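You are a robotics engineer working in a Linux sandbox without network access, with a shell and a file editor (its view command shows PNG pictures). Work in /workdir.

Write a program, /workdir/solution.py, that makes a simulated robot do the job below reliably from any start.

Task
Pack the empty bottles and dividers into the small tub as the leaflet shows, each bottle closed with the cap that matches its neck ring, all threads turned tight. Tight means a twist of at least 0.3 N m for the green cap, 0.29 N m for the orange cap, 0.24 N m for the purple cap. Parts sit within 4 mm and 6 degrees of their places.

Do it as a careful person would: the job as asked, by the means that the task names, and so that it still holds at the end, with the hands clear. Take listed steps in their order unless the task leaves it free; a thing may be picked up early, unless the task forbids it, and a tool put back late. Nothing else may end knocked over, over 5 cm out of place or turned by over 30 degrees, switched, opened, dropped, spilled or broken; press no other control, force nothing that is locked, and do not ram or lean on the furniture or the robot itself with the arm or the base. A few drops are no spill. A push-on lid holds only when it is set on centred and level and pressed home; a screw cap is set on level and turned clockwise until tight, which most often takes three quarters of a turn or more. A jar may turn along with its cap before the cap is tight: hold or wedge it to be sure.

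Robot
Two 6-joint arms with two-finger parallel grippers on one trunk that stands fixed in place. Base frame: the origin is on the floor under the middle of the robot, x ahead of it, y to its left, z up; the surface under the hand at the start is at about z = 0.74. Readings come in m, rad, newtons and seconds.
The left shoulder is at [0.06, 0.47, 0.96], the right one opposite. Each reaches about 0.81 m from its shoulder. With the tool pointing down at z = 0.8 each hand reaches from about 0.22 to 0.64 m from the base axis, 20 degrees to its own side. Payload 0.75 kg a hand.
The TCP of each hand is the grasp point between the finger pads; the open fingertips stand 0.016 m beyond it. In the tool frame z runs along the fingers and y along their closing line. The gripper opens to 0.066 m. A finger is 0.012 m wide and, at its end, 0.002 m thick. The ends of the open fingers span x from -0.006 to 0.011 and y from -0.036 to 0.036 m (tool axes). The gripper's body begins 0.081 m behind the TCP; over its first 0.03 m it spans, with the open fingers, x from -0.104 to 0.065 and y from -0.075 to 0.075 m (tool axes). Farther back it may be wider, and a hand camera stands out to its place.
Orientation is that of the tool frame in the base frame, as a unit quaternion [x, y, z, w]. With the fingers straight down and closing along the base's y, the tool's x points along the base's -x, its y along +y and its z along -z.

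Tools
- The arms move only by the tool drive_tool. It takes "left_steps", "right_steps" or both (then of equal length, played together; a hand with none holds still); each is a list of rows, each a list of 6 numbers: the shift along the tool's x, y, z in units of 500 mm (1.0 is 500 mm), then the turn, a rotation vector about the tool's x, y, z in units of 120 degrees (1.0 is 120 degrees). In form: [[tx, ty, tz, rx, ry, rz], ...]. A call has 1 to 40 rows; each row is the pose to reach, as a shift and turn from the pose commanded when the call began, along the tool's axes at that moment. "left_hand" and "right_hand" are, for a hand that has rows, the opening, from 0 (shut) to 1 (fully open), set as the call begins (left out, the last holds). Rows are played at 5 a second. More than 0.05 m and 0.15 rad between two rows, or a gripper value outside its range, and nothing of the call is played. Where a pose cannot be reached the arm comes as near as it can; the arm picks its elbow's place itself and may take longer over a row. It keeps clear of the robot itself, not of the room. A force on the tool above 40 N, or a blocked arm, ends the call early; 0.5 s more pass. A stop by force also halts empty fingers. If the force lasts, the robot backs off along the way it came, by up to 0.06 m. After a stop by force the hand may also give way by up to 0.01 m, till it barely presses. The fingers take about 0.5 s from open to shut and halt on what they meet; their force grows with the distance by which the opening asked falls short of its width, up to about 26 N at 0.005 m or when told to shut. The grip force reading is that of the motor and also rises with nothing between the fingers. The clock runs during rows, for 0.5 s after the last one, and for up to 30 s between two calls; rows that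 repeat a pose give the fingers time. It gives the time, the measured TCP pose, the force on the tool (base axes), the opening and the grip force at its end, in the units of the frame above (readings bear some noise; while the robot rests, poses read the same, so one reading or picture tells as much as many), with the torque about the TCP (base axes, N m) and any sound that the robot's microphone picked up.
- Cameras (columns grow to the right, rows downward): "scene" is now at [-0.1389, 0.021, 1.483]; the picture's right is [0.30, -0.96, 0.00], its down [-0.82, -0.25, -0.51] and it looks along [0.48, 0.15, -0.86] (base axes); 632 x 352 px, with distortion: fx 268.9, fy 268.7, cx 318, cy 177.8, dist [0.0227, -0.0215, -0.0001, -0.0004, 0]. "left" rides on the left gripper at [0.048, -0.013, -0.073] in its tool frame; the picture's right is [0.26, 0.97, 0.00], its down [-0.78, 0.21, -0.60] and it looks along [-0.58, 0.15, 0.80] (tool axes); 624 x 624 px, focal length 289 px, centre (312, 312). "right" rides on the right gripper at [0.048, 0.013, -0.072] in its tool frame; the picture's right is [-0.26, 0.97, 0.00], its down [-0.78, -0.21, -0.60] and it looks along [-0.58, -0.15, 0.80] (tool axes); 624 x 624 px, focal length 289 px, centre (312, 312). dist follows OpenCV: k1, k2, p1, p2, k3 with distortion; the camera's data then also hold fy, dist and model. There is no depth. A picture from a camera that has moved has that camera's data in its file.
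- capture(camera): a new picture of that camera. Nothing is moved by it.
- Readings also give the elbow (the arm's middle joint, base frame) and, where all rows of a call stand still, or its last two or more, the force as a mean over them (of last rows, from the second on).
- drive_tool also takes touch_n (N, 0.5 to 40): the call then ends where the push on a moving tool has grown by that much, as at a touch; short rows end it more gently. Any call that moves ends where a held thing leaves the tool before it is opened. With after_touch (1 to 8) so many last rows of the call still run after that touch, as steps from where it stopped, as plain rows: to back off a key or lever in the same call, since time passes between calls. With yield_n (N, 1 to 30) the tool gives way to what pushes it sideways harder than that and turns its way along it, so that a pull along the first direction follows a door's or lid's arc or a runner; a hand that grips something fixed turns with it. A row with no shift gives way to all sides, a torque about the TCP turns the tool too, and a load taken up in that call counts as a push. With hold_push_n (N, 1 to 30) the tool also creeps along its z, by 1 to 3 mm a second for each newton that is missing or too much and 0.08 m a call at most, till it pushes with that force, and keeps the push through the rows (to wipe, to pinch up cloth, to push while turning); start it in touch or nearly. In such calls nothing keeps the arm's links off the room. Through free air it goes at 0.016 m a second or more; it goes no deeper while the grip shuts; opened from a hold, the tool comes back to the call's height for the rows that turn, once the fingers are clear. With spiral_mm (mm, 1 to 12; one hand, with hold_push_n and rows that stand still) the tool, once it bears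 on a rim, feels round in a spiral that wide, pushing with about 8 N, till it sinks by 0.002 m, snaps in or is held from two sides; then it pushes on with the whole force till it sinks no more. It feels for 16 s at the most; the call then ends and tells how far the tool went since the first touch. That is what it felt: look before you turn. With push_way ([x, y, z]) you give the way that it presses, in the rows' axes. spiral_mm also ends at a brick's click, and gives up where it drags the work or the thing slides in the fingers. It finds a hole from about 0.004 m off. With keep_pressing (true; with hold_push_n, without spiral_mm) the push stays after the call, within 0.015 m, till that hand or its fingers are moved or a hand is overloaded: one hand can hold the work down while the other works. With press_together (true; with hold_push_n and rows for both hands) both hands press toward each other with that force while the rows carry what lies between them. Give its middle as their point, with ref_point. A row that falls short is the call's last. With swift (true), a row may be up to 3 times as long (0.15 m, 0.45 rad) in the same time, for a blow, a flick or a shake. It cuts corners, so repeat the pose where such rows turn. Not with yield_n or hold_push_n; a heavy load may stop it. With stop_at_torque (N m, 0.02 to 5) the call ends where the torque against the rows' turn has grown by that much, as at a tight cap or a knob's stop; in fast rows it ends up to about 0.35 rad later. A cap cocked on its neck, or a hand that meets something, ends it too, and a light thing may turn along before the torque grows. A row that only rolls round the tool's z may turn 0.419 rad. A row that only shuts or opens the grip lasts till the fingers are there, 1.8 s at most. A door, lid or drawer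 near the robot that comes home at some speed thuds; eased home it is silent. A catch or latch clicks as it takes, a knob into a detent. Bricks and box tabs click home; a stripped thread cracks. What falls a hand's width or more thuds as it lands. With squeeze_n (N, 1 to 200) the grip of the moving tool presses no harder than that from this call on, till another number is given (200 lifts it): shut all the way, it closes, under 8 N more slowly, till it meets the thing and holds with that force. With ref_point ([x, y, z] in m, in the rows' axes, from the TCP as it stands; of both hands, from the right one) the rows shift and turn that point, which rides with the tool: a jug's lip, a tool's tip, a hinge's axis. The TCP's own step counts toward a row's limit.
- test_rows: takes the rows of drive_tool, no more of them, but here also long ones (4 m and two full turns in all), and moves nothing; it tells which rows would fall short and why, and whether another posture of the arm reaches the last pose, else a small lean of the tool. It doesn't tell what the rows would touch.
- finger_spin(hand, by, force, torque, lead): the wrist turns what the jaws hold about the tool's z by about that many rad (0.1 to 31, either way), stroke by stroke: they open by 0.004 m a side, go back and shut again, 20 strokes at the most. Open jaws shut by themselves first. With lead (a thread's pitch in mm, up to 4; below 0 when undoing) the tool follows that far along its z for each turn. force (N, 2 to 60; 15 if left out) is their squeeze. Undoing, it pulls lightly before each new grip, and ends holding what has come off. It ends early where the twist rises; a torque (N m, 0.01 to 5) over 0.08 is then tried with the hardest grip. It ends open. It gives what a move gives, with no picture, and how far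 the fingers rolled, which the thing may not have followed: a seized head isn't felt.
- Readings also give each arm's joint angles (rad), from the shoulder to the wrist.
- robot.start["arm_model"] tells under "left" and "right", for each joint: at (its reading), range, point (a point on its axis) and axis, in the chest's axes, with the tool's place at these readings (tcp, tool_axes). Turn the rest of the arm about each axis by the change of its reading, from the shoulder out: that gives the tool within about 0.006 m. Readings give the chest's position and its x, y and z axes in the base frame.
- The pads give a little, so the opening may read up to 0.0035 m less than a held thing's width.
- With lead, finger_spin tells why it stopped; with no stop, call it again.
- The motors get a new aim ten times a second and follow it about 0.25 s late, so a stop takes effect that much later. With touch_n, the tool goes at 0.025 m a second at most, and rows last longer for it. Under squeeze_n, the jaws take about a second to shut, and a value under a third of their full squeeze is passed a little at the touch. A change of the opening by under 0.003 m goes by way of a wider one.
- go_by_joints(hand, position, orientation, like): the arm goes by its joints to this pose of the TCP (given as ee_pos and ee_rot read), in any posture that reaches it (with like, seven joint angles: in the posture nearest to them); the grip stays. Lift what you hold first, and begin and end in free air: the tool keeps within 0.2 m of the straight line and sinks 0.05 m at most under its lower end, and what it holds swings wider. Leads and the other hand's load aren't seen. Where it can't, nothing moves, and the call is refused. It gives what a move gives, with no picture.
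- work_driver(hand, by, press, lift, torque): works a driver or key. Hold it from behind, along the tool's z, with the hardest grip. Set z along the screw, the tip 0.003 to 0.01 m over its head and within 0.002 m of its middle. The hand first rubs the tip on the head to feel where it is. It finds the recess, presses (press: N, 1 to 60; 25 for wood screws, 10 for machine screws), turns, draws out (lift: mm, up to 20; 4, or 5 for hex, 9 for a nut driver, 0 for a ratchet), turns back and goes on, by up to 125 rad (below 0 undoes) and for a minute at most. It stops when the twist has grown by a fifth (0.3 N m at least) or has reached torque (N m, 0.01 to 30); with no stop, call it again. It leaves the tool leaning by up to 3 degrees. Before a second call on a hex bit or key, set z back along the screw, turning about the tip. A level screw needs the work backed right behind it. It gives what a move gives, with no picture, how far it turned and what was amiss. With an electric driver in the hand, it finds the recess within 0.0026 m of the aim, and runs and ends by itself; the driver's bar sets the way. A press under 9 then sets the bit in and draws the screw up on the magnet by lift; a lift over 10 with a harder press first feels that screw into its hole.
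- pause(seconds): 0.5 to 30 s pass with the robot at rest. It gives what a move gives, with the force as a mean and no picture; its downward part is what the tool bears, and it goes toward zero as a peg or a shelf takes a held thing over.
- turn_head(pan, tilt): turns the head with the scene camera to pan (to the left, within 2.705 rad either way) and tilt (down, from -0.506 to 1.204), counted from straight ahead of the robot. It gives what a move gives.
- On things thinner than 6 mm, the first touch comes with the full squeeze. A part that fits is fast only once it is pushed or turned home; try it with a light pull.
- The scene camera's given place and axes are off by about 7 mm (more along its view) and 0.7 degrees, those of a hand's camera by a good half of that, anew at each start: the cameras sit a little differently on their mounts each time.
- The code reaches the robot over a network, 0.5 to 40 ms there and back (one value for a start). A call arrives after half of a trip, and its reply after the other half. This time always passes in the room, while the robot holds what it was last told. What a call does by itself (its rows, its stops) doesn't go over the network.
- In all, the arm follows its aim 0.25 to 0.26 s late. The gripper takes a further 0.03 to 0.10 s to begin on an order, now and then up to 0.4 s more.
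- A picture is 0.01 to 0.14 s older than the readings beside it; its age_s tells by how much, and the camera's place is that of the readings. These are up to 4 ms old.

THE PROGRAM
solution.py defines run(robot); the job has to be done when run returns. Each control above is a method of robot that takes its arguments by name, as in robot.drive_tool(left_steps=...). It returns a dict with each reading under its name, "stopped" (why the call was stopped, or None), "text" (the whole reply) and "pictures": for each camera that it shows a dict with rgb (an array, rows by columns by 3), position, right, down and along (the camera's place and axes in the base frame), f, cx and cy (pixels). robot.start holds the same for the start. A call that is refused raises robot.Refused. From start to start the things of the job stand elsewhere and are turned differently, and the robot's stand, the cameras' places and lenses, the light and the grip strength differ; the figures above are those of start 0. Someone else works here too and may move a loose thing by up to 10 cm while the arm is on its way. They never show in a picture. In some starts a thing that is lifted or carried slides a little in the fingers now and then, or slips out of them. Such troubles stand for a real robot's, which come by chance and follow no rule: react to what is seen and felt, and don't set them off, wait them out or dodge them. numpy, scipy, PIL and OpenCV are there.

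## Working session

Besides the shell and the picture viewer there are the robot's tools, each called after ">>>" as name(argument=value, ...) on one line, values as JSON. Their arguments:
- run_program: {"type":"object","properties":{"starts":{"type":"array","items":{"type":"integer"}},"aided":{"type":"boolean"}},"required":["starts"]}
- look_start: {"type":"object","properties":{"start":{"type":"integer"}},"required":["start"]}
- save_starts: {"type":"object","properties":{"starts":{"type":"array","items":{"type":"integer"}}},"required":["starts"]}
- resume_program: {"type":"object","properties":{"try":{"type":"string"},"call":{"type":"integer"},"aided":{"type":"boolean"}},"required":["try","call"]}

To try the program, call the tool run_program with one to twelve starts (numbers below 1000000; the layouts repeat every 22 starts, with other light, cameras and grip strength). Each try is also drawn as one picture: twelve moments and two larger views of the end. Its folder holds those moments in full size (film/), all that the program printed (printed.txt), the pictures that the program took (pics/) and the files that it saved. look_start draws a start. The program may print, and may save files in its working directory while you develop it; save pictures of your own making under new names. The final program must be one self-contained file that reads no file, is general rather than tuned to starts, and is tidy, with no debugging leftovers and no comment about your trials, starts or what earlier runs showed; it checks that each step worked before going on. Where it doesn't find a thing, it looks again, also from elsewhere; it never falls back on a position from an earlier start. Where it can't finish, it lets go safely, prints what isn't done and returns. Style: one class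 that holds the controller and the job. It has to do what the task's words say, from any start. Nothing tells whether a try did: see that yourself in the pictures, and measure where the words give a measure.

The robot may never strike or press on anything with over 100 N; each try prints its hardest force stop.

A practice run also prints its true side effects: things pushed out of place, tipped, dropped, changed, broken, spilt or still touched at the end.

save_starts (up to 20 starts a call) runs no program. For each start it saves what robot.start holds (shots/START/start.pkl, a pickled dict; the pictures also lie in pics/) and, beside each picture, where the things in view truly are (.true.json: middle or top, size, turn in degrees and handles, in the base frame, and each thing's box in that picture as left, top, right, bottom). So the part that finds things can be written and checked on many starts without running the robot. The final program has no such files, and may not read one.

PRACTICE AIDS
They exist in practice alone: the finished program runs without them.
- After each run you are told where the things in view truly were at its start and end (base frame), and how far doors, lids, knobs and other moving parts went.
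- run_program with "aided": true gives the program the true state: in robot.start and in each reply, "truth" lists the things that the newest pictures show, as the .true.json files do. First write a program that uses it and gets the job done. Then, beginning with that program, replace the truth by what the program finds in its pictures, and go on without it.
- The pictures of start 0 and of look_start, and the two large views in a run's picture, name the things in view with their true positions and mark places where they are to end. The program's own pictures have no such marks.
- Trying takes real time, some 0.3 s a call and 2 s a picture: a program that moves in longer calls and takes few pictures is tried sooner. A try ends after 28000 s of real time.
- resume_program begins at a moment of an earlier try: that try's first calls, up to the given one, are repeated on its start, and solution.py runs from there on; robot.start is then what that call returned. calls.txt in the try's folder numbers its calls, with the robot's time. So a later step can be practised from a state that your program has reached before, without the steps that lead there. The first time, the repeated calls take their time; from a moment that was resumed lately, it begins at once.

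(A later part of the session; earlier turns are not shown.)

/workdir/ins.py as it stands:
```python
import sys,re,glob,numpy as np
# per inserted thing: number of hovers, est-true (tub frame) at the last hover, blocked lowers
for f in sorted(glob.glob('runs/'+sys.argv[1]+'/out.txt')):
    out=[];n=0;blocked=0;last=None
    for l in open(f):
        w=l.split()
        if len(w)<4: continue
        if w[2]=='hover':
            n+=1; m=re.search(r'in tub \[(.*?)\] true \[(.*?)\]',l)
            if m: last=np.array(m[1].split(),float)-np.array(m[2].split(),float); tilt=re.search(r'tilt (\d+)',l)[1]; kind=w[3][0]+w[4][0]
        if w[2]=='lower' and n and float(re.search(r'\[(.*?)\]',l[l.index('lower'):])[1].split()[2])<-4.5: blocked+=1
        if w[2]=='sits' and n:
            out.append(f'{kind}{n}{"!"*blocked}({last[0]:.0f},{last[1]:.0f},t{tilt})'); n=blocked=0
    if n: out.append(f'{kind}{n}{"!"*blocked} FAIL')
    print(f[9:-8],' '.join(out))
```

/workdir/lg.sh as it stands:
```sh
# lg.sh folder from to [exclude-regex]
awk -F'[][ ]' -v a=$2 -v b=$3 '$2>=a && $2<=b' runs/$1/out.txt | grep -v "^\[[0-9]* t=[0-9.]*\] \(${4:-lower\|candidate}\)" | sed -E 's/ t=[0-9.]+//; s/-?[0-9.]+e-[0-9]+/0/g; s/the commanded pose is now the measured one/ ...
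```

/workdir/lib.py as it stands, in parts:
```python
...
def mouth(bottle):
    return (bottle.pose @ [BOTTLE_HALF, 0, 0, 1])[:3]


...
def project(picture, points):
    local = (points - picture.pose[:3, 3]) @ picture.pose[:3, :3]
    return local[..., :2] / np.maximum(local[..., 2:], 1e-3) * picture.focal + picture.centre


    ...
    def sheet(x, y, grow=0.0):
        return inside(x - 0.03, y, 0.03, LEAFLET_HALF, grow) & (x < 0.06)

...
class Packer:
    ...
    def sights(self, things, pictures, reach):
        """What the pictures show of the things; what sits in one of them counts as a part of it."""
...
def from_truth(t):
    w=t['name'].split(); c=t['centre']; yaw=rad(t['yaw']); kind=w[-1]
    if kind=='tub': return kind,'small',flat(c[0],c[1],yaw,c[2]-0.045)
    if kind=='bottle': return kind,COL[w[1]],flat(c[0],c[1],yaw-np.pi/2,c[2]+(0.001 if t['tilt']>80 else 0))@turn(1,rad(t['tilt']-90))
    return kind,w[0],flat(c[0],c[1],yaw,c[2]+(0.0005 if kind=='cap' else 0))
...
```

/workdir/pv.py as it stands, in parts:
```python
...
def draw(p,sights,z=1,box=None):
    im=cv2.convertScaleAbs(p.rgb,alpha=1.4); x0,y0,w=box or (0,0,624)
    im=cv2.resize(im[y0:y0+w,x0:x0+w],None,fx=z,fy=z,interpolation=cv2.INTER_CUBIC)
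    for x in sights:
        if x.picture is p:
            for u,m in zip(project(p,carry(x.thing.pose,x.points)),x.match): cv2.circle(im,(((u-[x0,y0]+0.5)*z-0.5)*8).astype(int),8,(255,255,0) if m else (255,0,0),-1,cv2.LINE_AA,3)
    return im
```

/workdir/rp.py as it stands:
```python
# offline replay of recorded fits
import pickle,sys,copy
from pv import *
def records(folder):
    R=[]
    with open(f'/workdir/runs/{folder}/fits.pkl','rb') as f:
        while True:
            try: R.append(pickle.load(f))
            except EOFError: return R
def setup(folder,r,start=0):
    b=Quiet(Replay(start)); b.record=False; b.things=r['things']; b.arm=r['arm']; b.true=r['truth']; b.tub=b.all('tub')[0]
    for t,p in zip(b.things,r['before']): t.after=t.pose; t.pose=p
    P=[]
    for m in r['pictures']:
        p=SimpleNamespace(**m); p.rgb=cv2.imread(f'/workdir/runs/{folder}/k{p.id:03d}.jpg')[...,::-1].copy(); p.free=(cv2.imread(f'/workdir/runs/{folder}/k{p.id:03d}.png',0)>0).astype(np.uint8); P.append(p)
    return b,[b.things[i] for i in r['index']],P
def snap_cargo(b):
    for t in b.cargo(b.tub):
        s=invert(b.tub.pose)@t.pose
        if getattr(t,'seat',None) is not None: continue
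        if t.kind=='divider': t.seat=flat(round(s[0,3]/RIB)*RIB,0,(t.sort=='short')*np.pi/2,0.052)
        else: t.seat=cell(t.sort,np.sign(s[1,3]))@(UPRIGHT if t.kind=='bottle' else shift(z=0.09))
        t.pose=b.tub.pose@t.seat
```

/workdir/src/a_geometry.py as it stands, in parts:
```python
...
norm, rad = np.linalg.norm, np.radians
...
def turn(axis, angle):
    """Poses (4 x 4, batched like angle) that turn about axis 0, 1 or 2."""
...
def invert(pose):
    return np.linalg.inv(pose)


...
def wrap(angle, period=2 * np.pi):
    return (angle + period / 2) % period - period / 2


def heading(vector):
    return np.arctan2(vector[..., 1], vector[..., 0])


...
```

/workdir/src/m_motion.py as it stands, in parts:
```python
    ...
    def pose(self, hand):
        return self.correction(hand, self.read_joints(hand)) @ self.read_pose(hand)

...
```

```bash
cd /workdir; bash lg.sh 030_start19 288 380 'candidate\|lower\|hover' 200 | head -40; cat src/z_dev.py; ls runs/030_start19 | head -20
```

```text
[288] take left divider short width 0.0029 miss [-0.6662 0.645 -0.5588 0.8799 2.141 0.7263]
[294] spot tub small k76 0.7674 [-2.9 2.5 0.0 0.0 0.0 -3.4] | err [-0.2 6.7 0.0] tilt 0 yaw 0.2387
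[294] held divider short k76 0 0 [0.5776 0.7591] [-2.4 1.0 -1.1 -7.6 -8.3 -9.4] | err [0.8 5.9 0.8] tilt 0 in tub [-31.1 -1.2 184.8] true [-32.2 -0.7 184.0]
[294] held divider short k76 0 0.006 [0.5812 0.7391] [-2.5 1.1 -1.2 -7.4 -5.8 -12.9] | err [0.6 6.0 0.8] tilt 0 in tub [-31.2 -1.3 184.8] true [-32.2 -0.7 184.0]
[294] held divider short k76 0.1 0 [0.5739 0.7591] [-2.4 1.0 -1.1 -7.5 -7.0 -8.0] | err [0.8 5.9 0.8] tilt 0 in tub [-31.0 -1.2 184.8] true [-32.2 -0.7 184.0]
[294] held divider short k76 -0.1 0 [0.5678 0.7591] [-2.3 0.9 -1.2 -8.3 -8.1 -9.5] | err [0.8 5.9 0.8] tilt 0 in tub [-31.0 -1.3 184.8] true [-32.2 -0.7 184.0]
[294] held divider short k76 0.22 0 [0.5 0.7773] [-2.1 1.0 -1.2 -9.1 -0.4 -14.9] | err [0.4 5.5 0.5] tilt 0 in tub [-31.2 -1.8 184.5] true [-32.2 -0.7 184.0]
[294] held divider short k76 -0.22 0 [0.3565 0.7713] [-0.7 0.2 -1.8 -9.2 -66.9 9.2] | err [1.8 6.2 2.4] tilt 0 in tub [-30.2 -0.3 186.4] true [-32.2 -0.7 184.0]
[298] spot tub small k78 0.7871 [0.2244 0.221 0 0 0 -0.1154] | err [0.2 6.9 0.0] tilt 0 yaw 0.2341
[298] held divider short k78 0 0 [0.5424 0.7945] [-0.0 0.6 -0.3 0.9 2.5 -11.1] | err [-0.6 6.4 1.2] tilt 0 in tub [-33.1 -1.3 156.2] true [-32.6 0.2 155.0]
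[298] held divider short k78 0 0.006 [0.5932 0.7945] [0.03106 0.2451 -0.2994 1.107 -0.8964 -3.131] | err [-0.2 6.3 1.3] tilt 0 in tub [-32.7 -1.0 156.3] true [-32.6 0.2 155.0]
[298] held divider short k78 0.1 0 [0.5678 0.8002] [-0.1 0.6 -0.3 0.9 4.2 -13.0] | err [-0.6 6.3 1.2] tilt 0 in tub [-33.1 -1.3 156.2] true [-32.6 0.2 155.0]
[298] held divider short k78 -0.1 0 [0.6218 0.7946] [-0.0 0.6 -0.4 -0.0 4.9 -14.9] | err [-0.8 6.3 1.2] tilt 0 in tub [-33.2 -1.4 156.2] true [-32.6 0.2 155.0]
[298] held divider short k78 0.22 0 [0.4615 0.798] [0.4 0.6 1.9 3.4 54.2 -9.6] | err [-1.1 5.1 -2.4] tilt 0 in tub [-33.0 -2.3 152.6] true [-32.6 0.2 155.0]
[298] held divider short k78 -0.22 0 [0.3017 0.7886] [1.5 -0.1 -0.2 6.7 -165.2 16.5] | err [2.9 10.4 6.1] tilt 0 in tub [-31.9 4.7 161.1] true [-32.6 0.2 155.0]
[308] spot tub small k80 0.7796 [-0.4783 1.011 0 0 0 -1.714] | err [0.3 7.0 0.0] tilt 0 yaw 0.2024
[308] held divider short k80 0 0 [0.605 0.7856] [1.0 0.2 -0.6 -9.3 -46.1 -14.5] | err [-1.4 6.5 1.5] tilt 3 in tub [-29.1 -4.5 169.5] true [-27.7 -2.9 168.0]
[308] held divider short k80 0 0.006 [0.6134 0.773] [0.9 0.3 -0.5 -10.4 -46.6 -12.9] | err [-1.4 6.6 1.5] tilt 3 in tub [-29.0 -4.4 169.5] true [-27.7 -2.9 168.0]
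[308] held divider short k80 0.1 0 [0.5378 0.7969] [1.0 0.1 -0.5 -6.5 -41.1 -11.6] | err [-1.2 6.2 1.3] tilt 3 in tub [-28.8 -4.5 169.3] true [-27.7 -2.9 168.0]
[308] held divider short k80 -0.1 0 [0.6387 0.7855] [0.9 0.1 -0.4 -8.8 -47.1 -11.7] | err [-1.2 6.5 1.5] tilt 3 in tub [-29.0 -4.4 169.5] true [-27.7 -2.9 168.0]
[308] held divider short k80 0.22 0 [0.4622 0.7727] [-0.4 0.1 -0.6 3.9 24.2 -5.5] | err [-1.4 4.6 -0.0] tilt 3 in tub [-28.3 -6.0 168.0] true [-27.7 -2.9 168.0]
[308] held divider short k80 -0.22 0 [0.6134 0.8021] [1.1 -0.0 -0.1 -7.9 -47.0 -11.7] | err [-1.0 6.4 1.0] tilt 3 in tub [-29.0 -4.2 169.0] true [-27.7 -2.9 168.0]
[312] spot tub small k82 0.7916 [-0.3432 -0.7425 0 0 0 -1.938] | err [0.2 6.6 0.0] tilt 0 yaw 0.1835
[312] held divider short k82 0 0 [0.6555 0.7942] [-0.5 0.6 0.4 2.2 10.2 -7.7] | err [-1.3 6.8 0.8] tilt 0 in tub [-32.3 0.4 155.8] true [-30.9 1.1 155.0]
[312] held divider short k82 0 0.006 [0.6555 0.7943] [-0.6 0.7 0.4 2.6 10.4 -7.3] | err [-1.3 6.8 0.8] tilt 0 in tub [-32.2 0.4 155.8] true [-30.9 1.1 155.0]
[312] held divider short k82 0.1 0 [0.678 0.7943] [-0.5 0.6 0.4 1.7 10.5 -5.9] | err [-1.3 6.7 0.8] tilt 0 in tub [-32.2 0.4 155.8] true [-30.9 1.1 155.0]
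[312] held divider short k82 -0.1 0 [0.661 0.7942] [-0.5 0.7 0.5 1.6 8.9 -5.1] | err [-1.3 6.9 0.7] tilt 0 in tub [-32.2 0.5 155.7] true [-30.9 1.1 155.0]
[312] held divider short k82 0.22 0 [0.5667 0.8028] [-0.6 0.5 2.5 10.6 47.1 -0.6] | err [-1.1 6.0 -2.1] tilt 0 in tub [-31.9 -0.0 152.9] true [-30.9 1.1 155.0]
[312] held divider short k82 -0.22 0 [0.3305 0.7942] [3.3 -0.1 -1.4 -1.4 -179.5 -6.8] | err [0.6 9.0 6.8] tilt 0 in tub [-31.5 3.4 161.8] true [-30.9 1.1 155.0]
[324] spot tub small k84 0.5637 [0.4 5.6 0.0 0.0 0.0 -10.6] | err [0.2 6.6 0.0] tilt 0 yaw 0.629
[324] held divider short k84 0 0 [0.6102 0.5542] [2.1 0.1 1.9 -5.9 -96.1 0.8] | err [-1.9 6.7 -1.4] tilt 6 in tub [-31.5 -5.0 167.6] true [-29.4 -4.3 169.0]
[324] held divider short k84 0 0.006 [0.5085 0.5492] [3.0 0.4 5.5 -4.3 -85.3 -0.9] | err [-1.8 7.3 -5.4] tilt 6 in tub [-31.8 -4.3 163.6] true [-29.4 -4.3 169.0]
[324] held divider short k84 0.1 0 [0.5678 0.5438] [2.8 0.4 5.5 -1.9 -78.4 -0.1] | err [-1.8 7.2 -5.5] tilt 6 in tub [-31.8 -4.3 163.5] true [-29.4 -4.3 169.0]
[324] held divider short k84 -0.1 0 [0.5966 0.5542] [2.4 0.1 2.3 -8.7 -99.2 0.1] | err [-1.9 6.9 -1.8] tilt 6 in tub [-31.7 -4.8 167.2] true [-29.4 -4.3 169.0]
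[324] held divider short k84 0.22 0 [0.2917 0.5373] [0.5 -0.7 5.9 3.2 58.7 5.2] | err [-2.1 3.7 -9.0] tilt 6 in tub [-30.5 -7.2 160.0] true [-29.4 -4.3 169.0]
[324] held divider short k84 -0.22 0 [0.5763 0.5431] [2.6 -0.0 2.4 -10.0 -104.1 2.4] | err [-1.9 6.8 -1.8] tilt 6 in tub [-31.5 -4.9 167.2] true [-29.4 -4.3 169.0]
[327] spot tub small k86 0.79 [-0.4 -0.1 0.0 0.0 0.0 -6.4] | err [0.0 6.9 0.0] tilt 0 yaw 0.4335
[327] held divider short k86 0 0 [0.6356 0.7898] [-0.1 0.2 -1.6 -0.6 -3.4 -0.1] | err [-2.5 7.0 0.4] tilt 0 in tub [-32.6 -1.3 157.4] true [-30.4 -0.3 157.0]
[327] held divider short k86 0 0.006 [0.6356 0.7899] [-0.1931 0.2423 -1.517 -1.299 -3.074 0.2653] | err [-2.6 7.1 0.3] tilt 0 in tub [-32.6 -1.2 157.3] true [-30.4 -0.3 157.0]
[327] held divider short k86 0.1 0 [0.6441 0.7898] [-0.2 0.4 -1.3 -2.5 -3.4 -1.4] | err [-2.7 7.3 0.2] tilt 0 in tub [-32.9 -1.0 157.2] true [-30.4 -0.3 157.0]
import pickle, time, os, traceback
np.set_printoptions(precision=4,suppress=True,linewidth=220)
COL={'lime':'green','peach':'orange','cherry':'purple'}
def from_truth(t):
    w=t['name'].split(); c=t['centre']; yaw=rad(t['yaw']); kind=w[-1]
    if kind=='tub': return kind,'small',flat(c[0],c[1],yaw,c[2]-0.045)
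    if kind=='bottle': return kind,COL[w[1]],flat(c[0],c[1],yaw-np.pi/2,c[2]+(0.001 if t['tilt']>80 else 0))@turn(1,rad(t['tilt']-90))
    return kind,w[0],flat(c[0],c[1],yaw,c[2]+(0.0005 if kind=='cap' else 0))
def short(x):
    if isinstance(x,(float,np.floating)): return f'{x:.4g}'
    if isinstance(x,(list,tuple,np.ndarray)): return '['+' '.join(f'{v:.1f}' if isinstance(x,np.ndarray) and abs(x).max()>3.2 else short(v) for v in x)+']'
    return str(x)
class Dev(Packer):
    calls=0; kept=0; true=None; record=True
    def __init__(self,robot):
        if not robot.start.get('pictures') or 'left' not in robot.start['pictures']:
            robot.start['pictures']=pickle.load(open('/workdir/shots/0/start.pkl','rb'))['pictures']
        super().__init__(robot)
    def note(self,*a):
        with open('out.txt','a') as f: print(f"[{self.calls} t={self.state.get('clock')}]",*map(short,a),file=f)
    def keep(self,picture):
        self.kept+=1; picture.id=self.kept
        if self.record: cv2.imwrite(f'k{self.kept:03d}.jpg',picture.rgb[...,::-1],[1,95]); cv2.imwrite(f'k{self.kept:03d}.png',picture.free*255)
    def fit(self,things,pictures,spreads):
        before=[t.pose for t in self.things]; index=[i for t in things for i,u in enumerate(self.things) if u is t]
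        r=super().fit(things,pictures,spreads)
        if self.record and self.capper:
            P=[{k:v for k,v in vars(p).items() if k not in('rgb','free')} for p in pictures]
            with open('fits.pkl','ab') as f: pickle.dump(dict(call=self.calls,things=self.things,before=before,index=index,pictures=P,spreads=[spreads(t) for t in things],arm=self.arm,shown=r,truth=self.true,tool={h:self.pose(h) for h in SIDE}),f)
        return r
    def trace(self,hand,tag=''):
        s=self.state; extra=[l for l in s['text'].split('\n') if not l.startswith(('left_','right_','chest','head','clock')) and 'joints allow' not in l and not l.startswith(('stops so far','stopped in'))]
        if s['stopped'] or extra: self.note('!!',hand,s['stopped'],*extra,[f.name for f in traceback.extract_stack()[-6:-1]])
        with open('trace.txt','a') as f: print(self.calls,s['clock'],hand[0],tag,self.pose(hand)[:3,3],(self.miss(hand)*1000).round(1),'q',self.joints(hand).round(2),'F',s[hand+'_force'],'T',s[hand+'_ft_torque'],'w',self.width(hand),file=f)
    def truths(self,thing,p):
        T=[t for t in self.true or [] if from_truth(t)[:2]==(thing.kind,thing.sort)]
        return min(T,key=lambda t:norm(from_truth(t)[2][:3,3]-p[:3,3]),default=None)
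    def tell(self,thing,tag='',*a):
        h=next((h for h in SIDE if self.arm[h].held is thing),None); p=self.pose(h)@self.arm[h].hold if h and tag!='held' else thing.pose
        t=self.truths(thing,p); more=[]
        if t:
            T=from_truth(t)[2]; more=['| err',(p-T)[:3,3]*1000,'tilt',t['tilt']]; tt=self.truths(self.tub,self.tub.pose)
            if thing is self.tub: more+=['yaw',np.degrees(wrap(place_of(p)[2]-place_of(T)[2],np.pi))]
            elif tt and norm((p-self.tub.pose)[:2,3])<0.13:
                U=from_truth(tt)[2]; U=U@turn(2,np.pi*(U[:3,0]@self.tub.pose[:3,0]<0))
                more+=['in tub',(invert(self.tub.pose)@p)[:3,3]*1000,'true',(invert(U)@T)[:3,3]*1000]
        self.note(tag,thing.kind,thing.sort,f'k{self.kept}',*a,*more)
    def yaws(self):
        c=self.pose(self.capper)[:3,3]; T=[min([t for t in self.true or [] if t['name'].endswith(k)],key=lambda t:norm(np.array(t['centre'][:2])-c[:2]),default=None) for k in('cap','bottle')]
        return 'cap/bottle yaw %s %s wrist %.0f'%(*[t and t['yaw'] for t in T],np.degrees(self.wrist()))
    def truth_world(self,truth):
        self.things=[make(k,s,'rack' if k=='divider' else 'table',p) for k,s,p in map(from_truth,truth)]
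        self.tub=self.all('tub')[0]; D=self.all('divider')
        self.rack=make('rack','wooden','table',flat(*np.mean([d.pose[:2,3] for d in D],0),heading(D[0].pose[:3,0]),TABLE)); self.things.append(self.rack)
    def checkpoint(self,name):
        d={k:v for k,v in self.__dict__.items() if k not in('robot','state','last_sights')}
        pickle.dump(d,open(f'cp_{name}.pkl','wb')); self.note('checkpoint',name,'call',self.calls,'cpu',time.process_time(),'wall',time.strftime('%H:%M:%S'))
    def restore(self,path):
        self.__dict__.update(pickle.load(open(path,'rb')))
class Counting:
    def __init__(s,robot,owner): s.r=robot; s.o=owner; s.Refused=robot.Refused; s.start=robot.start
    def __getattr__(s,k):
        f=getattr(s.r,k)
        def g(**a):
            r=f(**a); s.o.calls+=1; s.o.true=r.get('truth') or s.o.true; return r
        return g
def dev_run(robot,cls,main):
    b=cls(robot); b.robot=Counting(robot,b)
    try: main(b)
    except Exception: b.note(traceback.format_exc())
    b.note('cpu',time.process_time())
def which_start():
    return int(os.getcwd().rstrip('/').split('start')[-1].split('_')[0])
calls.txt
cp_survey.pkl
film
film.png
fits.pkl
k001.jpg
k001.png
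k002.jpg
k002.png
k003.jpg
k003.png
k004.jpg
k004.png
k005.jpg
k005.png
k006.jpg
k006.png
k007.jpg
k007.png
k008.jpg
```

```bash
cd /workdir; cat v1.py v2.py; python3 ins.py '030*' | tail -40
```

```text
from rp import *
f=sys.argv[1]; ids=list(map(int,sys.argv[2].split(','))); cols=int(sys.argv[3]); z=float(sys.argv[4])
I=[cv2.convertScaleAbs(cv2.imread(f'runs/{f}/k{i:03d}.jpg')[::-1,::-1,::-1],alpha=1.2) for i in ids]
sheet(I,cols,z=z)
from rp import *
# v2.py folder id,id,.. kind cols zoom : draws the final outlines of the last fit that used each picture
f=sys.argv[1]; ids=list(map(int,sys.argv[2].split(','))); kind=sys.argv[3]; cols=int(sys.argv[4]); w=int(sys.argv[5]); I=[]
R=records(f)
for i in ids:
    r=[r for r in R if i in [p['id'] for p in r['pictures']] and any(r['things'][k].kind==kind for k in r['index'])][-1]
    b,T,P=setup(f,r); T=[t for t in T if t.kind==kind]; p=[p for p in P if p.id==i][0]
    for t in b.things: t.pose=t.after
    S=b.sights(T,[p],0.0012); t=T[0]
    c=project(p,mouth(t)-0.012*Z if kind=='bottle' else t.pose[:3,3]); x0,y0=np.clip(c-w/2,0,624-w).astype(int)
    I.append(draw(p,S,520/w,(x0,y0,w))[::-1,::-1][:519,:519])
sheet(I,cols)
start18 dl2(-0,-1,t0) ds2(0,-1,t0) ds2(-0,-1,t1) bg2(-2,2,t1) bg2(-1,-0,t1) bo2(-3,1,t1) bo2(3,-0,t1) bp2(-2,1,t1) bp2(-1,-2,t1)
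start19 dl2(1,-1,t1) ds2(1,1,t0) ds12!!!!!! FAIL
start20 dl2(0,-0,t0) ds2(-0,-0,t0) ds2(-1,-1,t0) bg2(0,2,t1) bg2(-1,2,t1) bo2(1,2,t0) bo2(-0,-1,t1) bp2(1,1,t1) bp2(-1,-1,t0)
start21 dl2(-1,-0,t1) ds2(-0,0,t1) ds2(-1,0,t1) bg2(2,1,t1) bg2(1,0,t1) bo2(1,0,t1) bo2(1,0,t0) bp2(1,0,t2) bp2(2,-1,t1)
start22 dl4!(-0,-0,t1) ds2(-0,-1,t0) ds2(0,-1,t0) bg2(-3,0,t0) bg2(-1,-1,t1) bo2(-2,1,t0) bo2(-1,1,t1) bp2(-2,1,t0) bp2(-2,0,t0)
start28 dl2(-2,2,t1) ds2(0,-0,t1) ds2(-0,-0,t0) bg2(-0,2,t1) bg2(1,-0,t0) bo2(0,1,t1) bo2(0,0,t1) bp2(-0,1,t2) bp2(1,-1,t1)
start29 dl2(1,-2,t1) ds2(0,1,t1) ds2(0,0,t1) bg2(-1,-1,t0) bg2(-2,1,t1) bo2(1,-1,t0) bo2(-3,-0,t1) bp2(-2,0,t0) bp2(-4,2,t0)
start30 dl2(-1,0,t0) ds2(0,-0,t0) ds2(-0,-1,t1) bg2(-1,-2,t1) bg2(-1,-0,t1) bo2(-0,-1,t1) bo2(-2,-0,t1) bp2(-2,-0,t1) bp2(-2,-1,t1)
start31 dl2(1,-0,t0) ds2(0,-1,t0) ds2(-0,0,t0) bg2(-0,1,t0) bg2(-1,-1,t0) bo2(-2,0,t1) bo2(-2,1,t1) bp2(-1,1,t1) bp2(-0,-1,t1)
start34 dl2(0,-1,t0) ds2(0,-1,t0) ds2(-0,-0,t0) bg2(-2,-0,t1) bg2(-2,-2,t1) bo2(-2,1,t0) bo2(-1,-0,t1) bp2(-2,2,t0) bp2(0,-1,t0)
start35 dl2(-0,1,t0) ds2(-0,-0,t0) ds2(0,-1,t1) bg2(-1,-0,t2) bg2(4,-0,t1) bo2(1,-0,t0) bo2(2,1,t1) bp2(1,0,t0) bp2(2,1,t1)
start37 dl2(0,1,t1) ds2(-0,0,t1) ds2(0,1,t1) bg2(0,2,t2) bg2(2,1,t0) bo2(2,2,t1) bo2(2,2,t1) bp2(2,1,t2) bp4!(1,1,t1)
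```

```bash
cd /workdir; python3 v2.py 030_start19 77,78,81,82,85,86 divider 3 380
```

```text
(no output)
```

View /workdir/v/a.png

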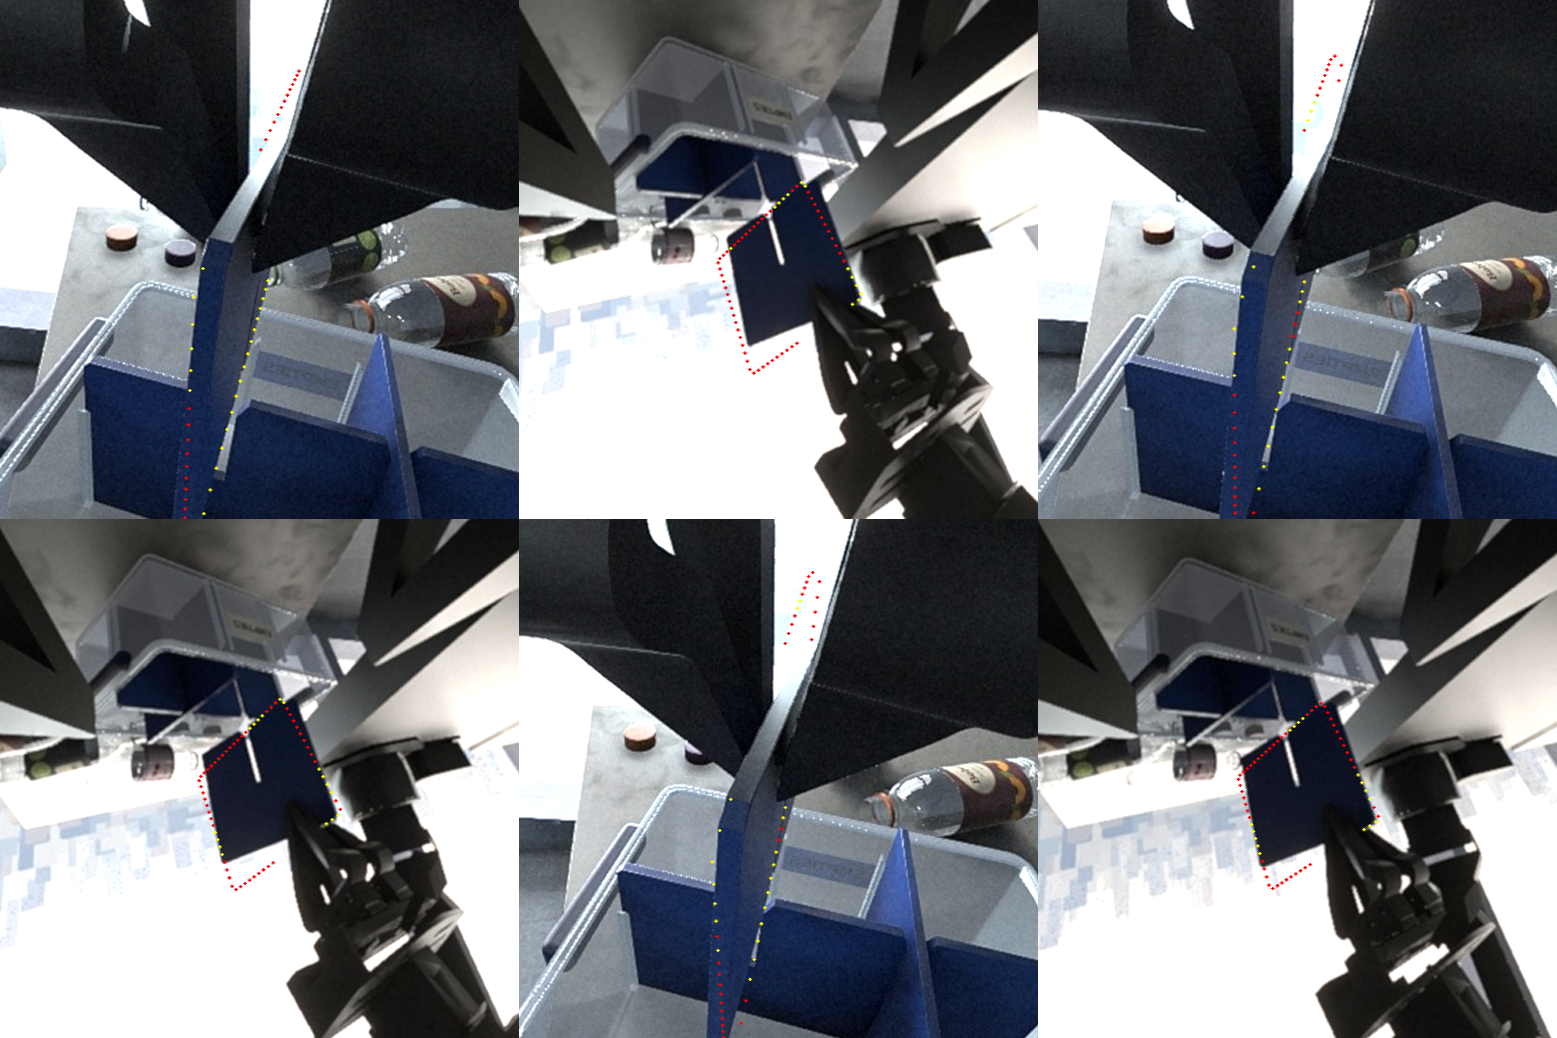

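```bash
cd /workdir; cat rp.py; cat > v5.py <<'E'
from rp import *
# v5.py folder id,id,.. kind cols w : outlines of the best fit that used each picture (all things of the fit)
f=sys.argv[1]; ids=list(map(int,sys.argv[2].split(','))); kind=sys.argv[3]; cols=int(sys.argv[4]); w=int(sys.argv[5]); I=[]
R=records(f)
for i in ids:
    r=max([r for r in R if i in [p['id'] for p in r['pictures']] and r['things'][r['index'][0]].kind==kind],key=lambda r:r['shown'][0])
    b,T,P=setup(f,r); p=[p for p in P if p.id==i][0]
    for t in b.things: t.pose=t.after
    S=b.sights(T,[p],0.0012); t=T[0]
    c=project(p,mouth(t)-0.012*Z if kind=='bottle' else t.pose[:3,3]-0.04*Z); x0,y0=np.clip(c-w/2,0,624-w).astype(int)
    I.append(draw(p,S,750/w,(x0,y0,w))[::-1,::-1][:749,:749])
sheet(I,cols)
E
python3 v5.py 030_start19 81,82 divider 2 300
```

```text
# offline replay of recorded fits
import pickle,sys,copy
from pv import *
def records(folder):
    R=[]
    with open(f'/workdir/runs/{folder}/fits.pkl','rb') as f:
        while True:
            try: R.append(pickle.load(f))
            except EOFError: return R
def setup(folder,r,start=0):
    b=Quiet(Replay(start)); b.record=False; b.things=r['things']; b.arm=r['arm']; b.true=r['truth']; b.tub=b.all('tub')[0]
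    for t,p in zip(b.things,r['before']): t.after=t.pose; t.pose=p
    P=[]
    for m in r['pictures']:
        p=SimpleNamespace(**m); p.rgb=cv2.imread(f'/workdir/runs/{folder}/k{p.id:03d}.jpg')[...,::-1].copy(); p.free=(cv2.imread(f'/workdir/runs/{folder}/k{p.id:03d}.png',0)>0).astype(np.uint8); P.append(p)
    return b,[b.things[i] for i in r['index']],P
def snap_cargo(b):
    for t in b.cargo(b.tub):
        s=invert(b.tub.pose)@t.pose
        if getattr(t,'seat',None) is not None: continue
        if t.kind=='divider': t.seat=flat(round(s[0,3]/RIB)*RIB,0,(t.sort=='short')*np.pi/2,0.052)
        else: t.seat=cell(t.sort,np.sign(s[1,3]))@(UPRIGHT if t.kind=='bottle' else shift(z=0.09))
        t.pose=b.tub.pose@t.seat
```

View /workdir/v/a.png

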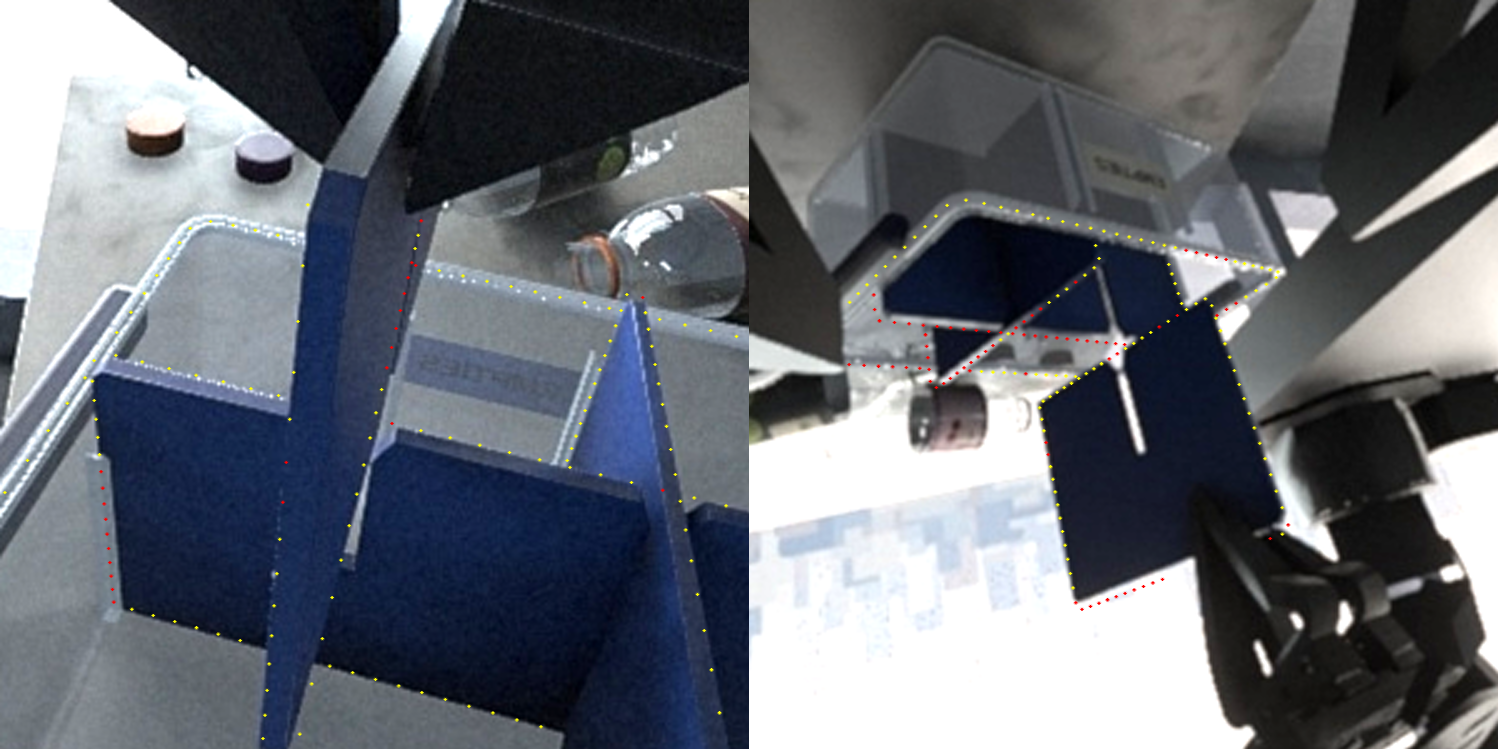

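```bash
cd /workdir; cat > dv.py <<'E'
from rp import *
import glob
# per hover fit of a held divider: estimated and true pose in tub
for f in sorted(glob.glob('runs/'+sys.argv[1])):
    f=f.split('/')[1]; R=[r for r in records(f) if r['things'][r['index'][0]].kind=='divider' and r['things'][r['index'][0]].place=='hand' and len(r['index'])==2]
    for c in sorted({r['call'] for r in R}):
        r=max([r for r in R if r['call']==c],key=lambda r:r['shown'][0]); d=r['things'][r['index'][0]]; tub=r['things'][r['index'][1]]
        T=[t for t in r['truth'] if t['name'].endswith('divider')]; t=min(T,key=lambda t:norm(np.array(t['centre'])-d.pose[:3,3])); u=[t for t in r['truth'] if t['name'].endswith('tub')]
        if not u: continue
        U=from_truth(u[0])[2]; U=U@turn(2,np.pi*(U[:3,0]@tub.pose[:3,0]<0)); a=invert(tub.pose)@d.pose; b=invert(U)@from_truth(t)[2]
        if a[2,3]>0.175: continue
        print(f[4:],c,d.sort,'est',(a[:3,3]*1000).round(1),'yaw %.1f'%np.degrees(wrap(heading(a[:3,0]),np.pi/2)),'true',(b[:3,3]*1000).round(1),'yaw %.1f'%np.degrees(wrap(heading(b[:3,0]),np.pi/2)),'tilt',t['tilt'],'q %.2f'%r['shown'][0], t['yaw'])
E
python3 dv.py '030_start19'; python3 dv.py '030_start2*' | head -40
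```

```text
start19 192 long est [  1.1  -0.3 155.6] yaw 0.4 true [  0.5   1.3 155. ] yaw 1.0 tilt 1 q 0.83 -25.0
start19 256 short est [ 32.3  -0.2 157.2] yaw 0.3 true [ 31.7  -1.2 157. ] yaw -1.0 tilt 0 q 0.85 63.0
start19 298 short est [-33.2  -1.4 156.2] yaw 0.6 true [-32.6   0.2 155. ] yaw -1.0 tilt 0 q 0.62 62.0
start19 308 short est [-29.   -4.4 169.5] yaw 0.5 true [-27.7  -2.9 168. ] yaw -2.0 tilt 3 q 0.64 61.0
start19 312 short est [-32.2   0.4 155.8] yaw 0.0 true [-30.9   1.1 155. ] yaw -3.0 tilt 0 q 0.68 60.0
start19 324 short est [-31.5  -5.  167.6] yaw 0.5 true [-29.4  -4.3 169. ] yaw -2.0 tilt 6 q 0.61 60.0
start19 327 short est [-32.9  -1.  157.2] yaw 0.3 true [-30.4  -0.3 157. ] yaw -2.0 tilt 0 q 0.64 60.0
start19 335 short est [-30.1  -5.1 171.8] yaw -0.0 true [-28.5  -3.8 171. ] yaw -3.0 tilt 5 q 0.63 59.0
start19 340 short est [-32.3   0.4 155.7] yaw -0.2 true [-30.   1. 156.] yaw -3.0 tilt 1 q 0.63 59.0
start19 347 short est [-32.2  -4.5 170.3] yaw 1.3 true [-29.8  -4.  169. ] yaw -2.0 tilt 5 q 0.56 59.0
start19 356 short est [-33.2  -0.2 155.4] yaw -0.1 true [-31.4   0.9 155. ] yaw -3.0 tilt 1 q 0.64 58.0
start19 362 short est [-31.7  -4.5 171.1] yaw 1.4 true [-28.9  -4.  171. ] yaw -2.0 tilt 6 q 0.57 58.0
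start19 367 short est [-32.   -0.2 157.3] yaw -0.4 true [-29.2   0.5 157. ] yaw -3.0 tilt 1 q 0.64 57.0
start20 176 long est [  0.4   0.7 156. ] yaw -0.3 true [  0.5   0.9 155. ] yaw -1.0 tilt 0 q 0.92 -154.0
start20 210 short est [ 32.8  -0.2 156. ] yaw -0.4 true [ 34.    0.6 155. ] yaw 0.0 tilt 0 q 0.91 -63.0
start20 249 short est [-33.1  -0.3 155.7] yaw -0.1 true [-32.2   0.7 155. ] yaw 0.0 tilt 0 q 0.91 -63.0
start21 154 long est [ -0.4  -0.  155.7] yaw 0.3 true [  0.   0. 156.] yaw -0.0 tilt 1 q 0.92 156.0
start21 187 short est [ 31.9  -0.5 155.7] yaw -0.0 true [ 32.2  -1.  157. ] yaw -1.0 tilt 0 q 0.91 -115.0
start21 222 short est [-32.8   0.1 155.6] yaw 0.4 true [-31.8  -0.5 155. ] yaw 0.0 tilt 0 q 0.95 -115.0
start22 174 long est [  0.7  -0.1 156.4] yaw 0.1 true [  0.9   1.8 156. ] yaw 0.0 tilt 0 q 0.96 -154.0
start22 185 long est [ -1.5   0.3 168.9] yaw -0.3 true [ -0.9   0.4 168. ] yaw -1.0 tilt 2 q 0.95 -155.0
start22 194 long est [ -0.5  -1.4 154.9] yaw -0.1 true [  0.5  -1.3 155. ] yaw 0.0 tilt 0 q 0.94 -154.0
start22 241 short est [ 33.    0.1 156.3] yaw -0.1 true [ 33.5   0.3 156. ] yaw -1.0 tilt 0 q 0.91 -65.0
start22 271 short est [-31.5   0.1 157.1] yaw -0.0 true [-30.9   0.6 156. ] yaw 0.0 tilt 0 q 0.95 -64.0
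start28 194 long est [ -0.6   0.4 155.9] yaw -0.0 true [  1.3  -0.5 156. ] yaw 0.0 tilt 1 q 0.93 -25.0
start28 227 short est [ 32.3   0.2 155.5] yaw -0.0 true [ 31.8   0.5 157. ] yaw 0.0 tilt 1 q 0.94 -115.0
start28 255 short est [-32.9   0.  154.9] yaw 0.0 true [-31.8  -0.5 154. ] yaw 0.0 tilt 0 q 0.95 -115.0
start29 145 long est [  0.1   0.2 156.8] yaw 0.0 true [ -0.9   1.8 157. ] yaw 1.0 tilt 1 q 0.91 -25.0
start29 173 short est [ 32.2  -0.4 156.2] yaw -0.2 true [ 32.6  -1.3 155. ] yaw 0.0 tilt 0 q 0.94 -115.0
start29 213 short est [-32.   -0.8 154.6] yaw -0.0 true [-31.8  -0.5 156. ] yaw -1.0 tilt 1 q 0.90 -116.0
```

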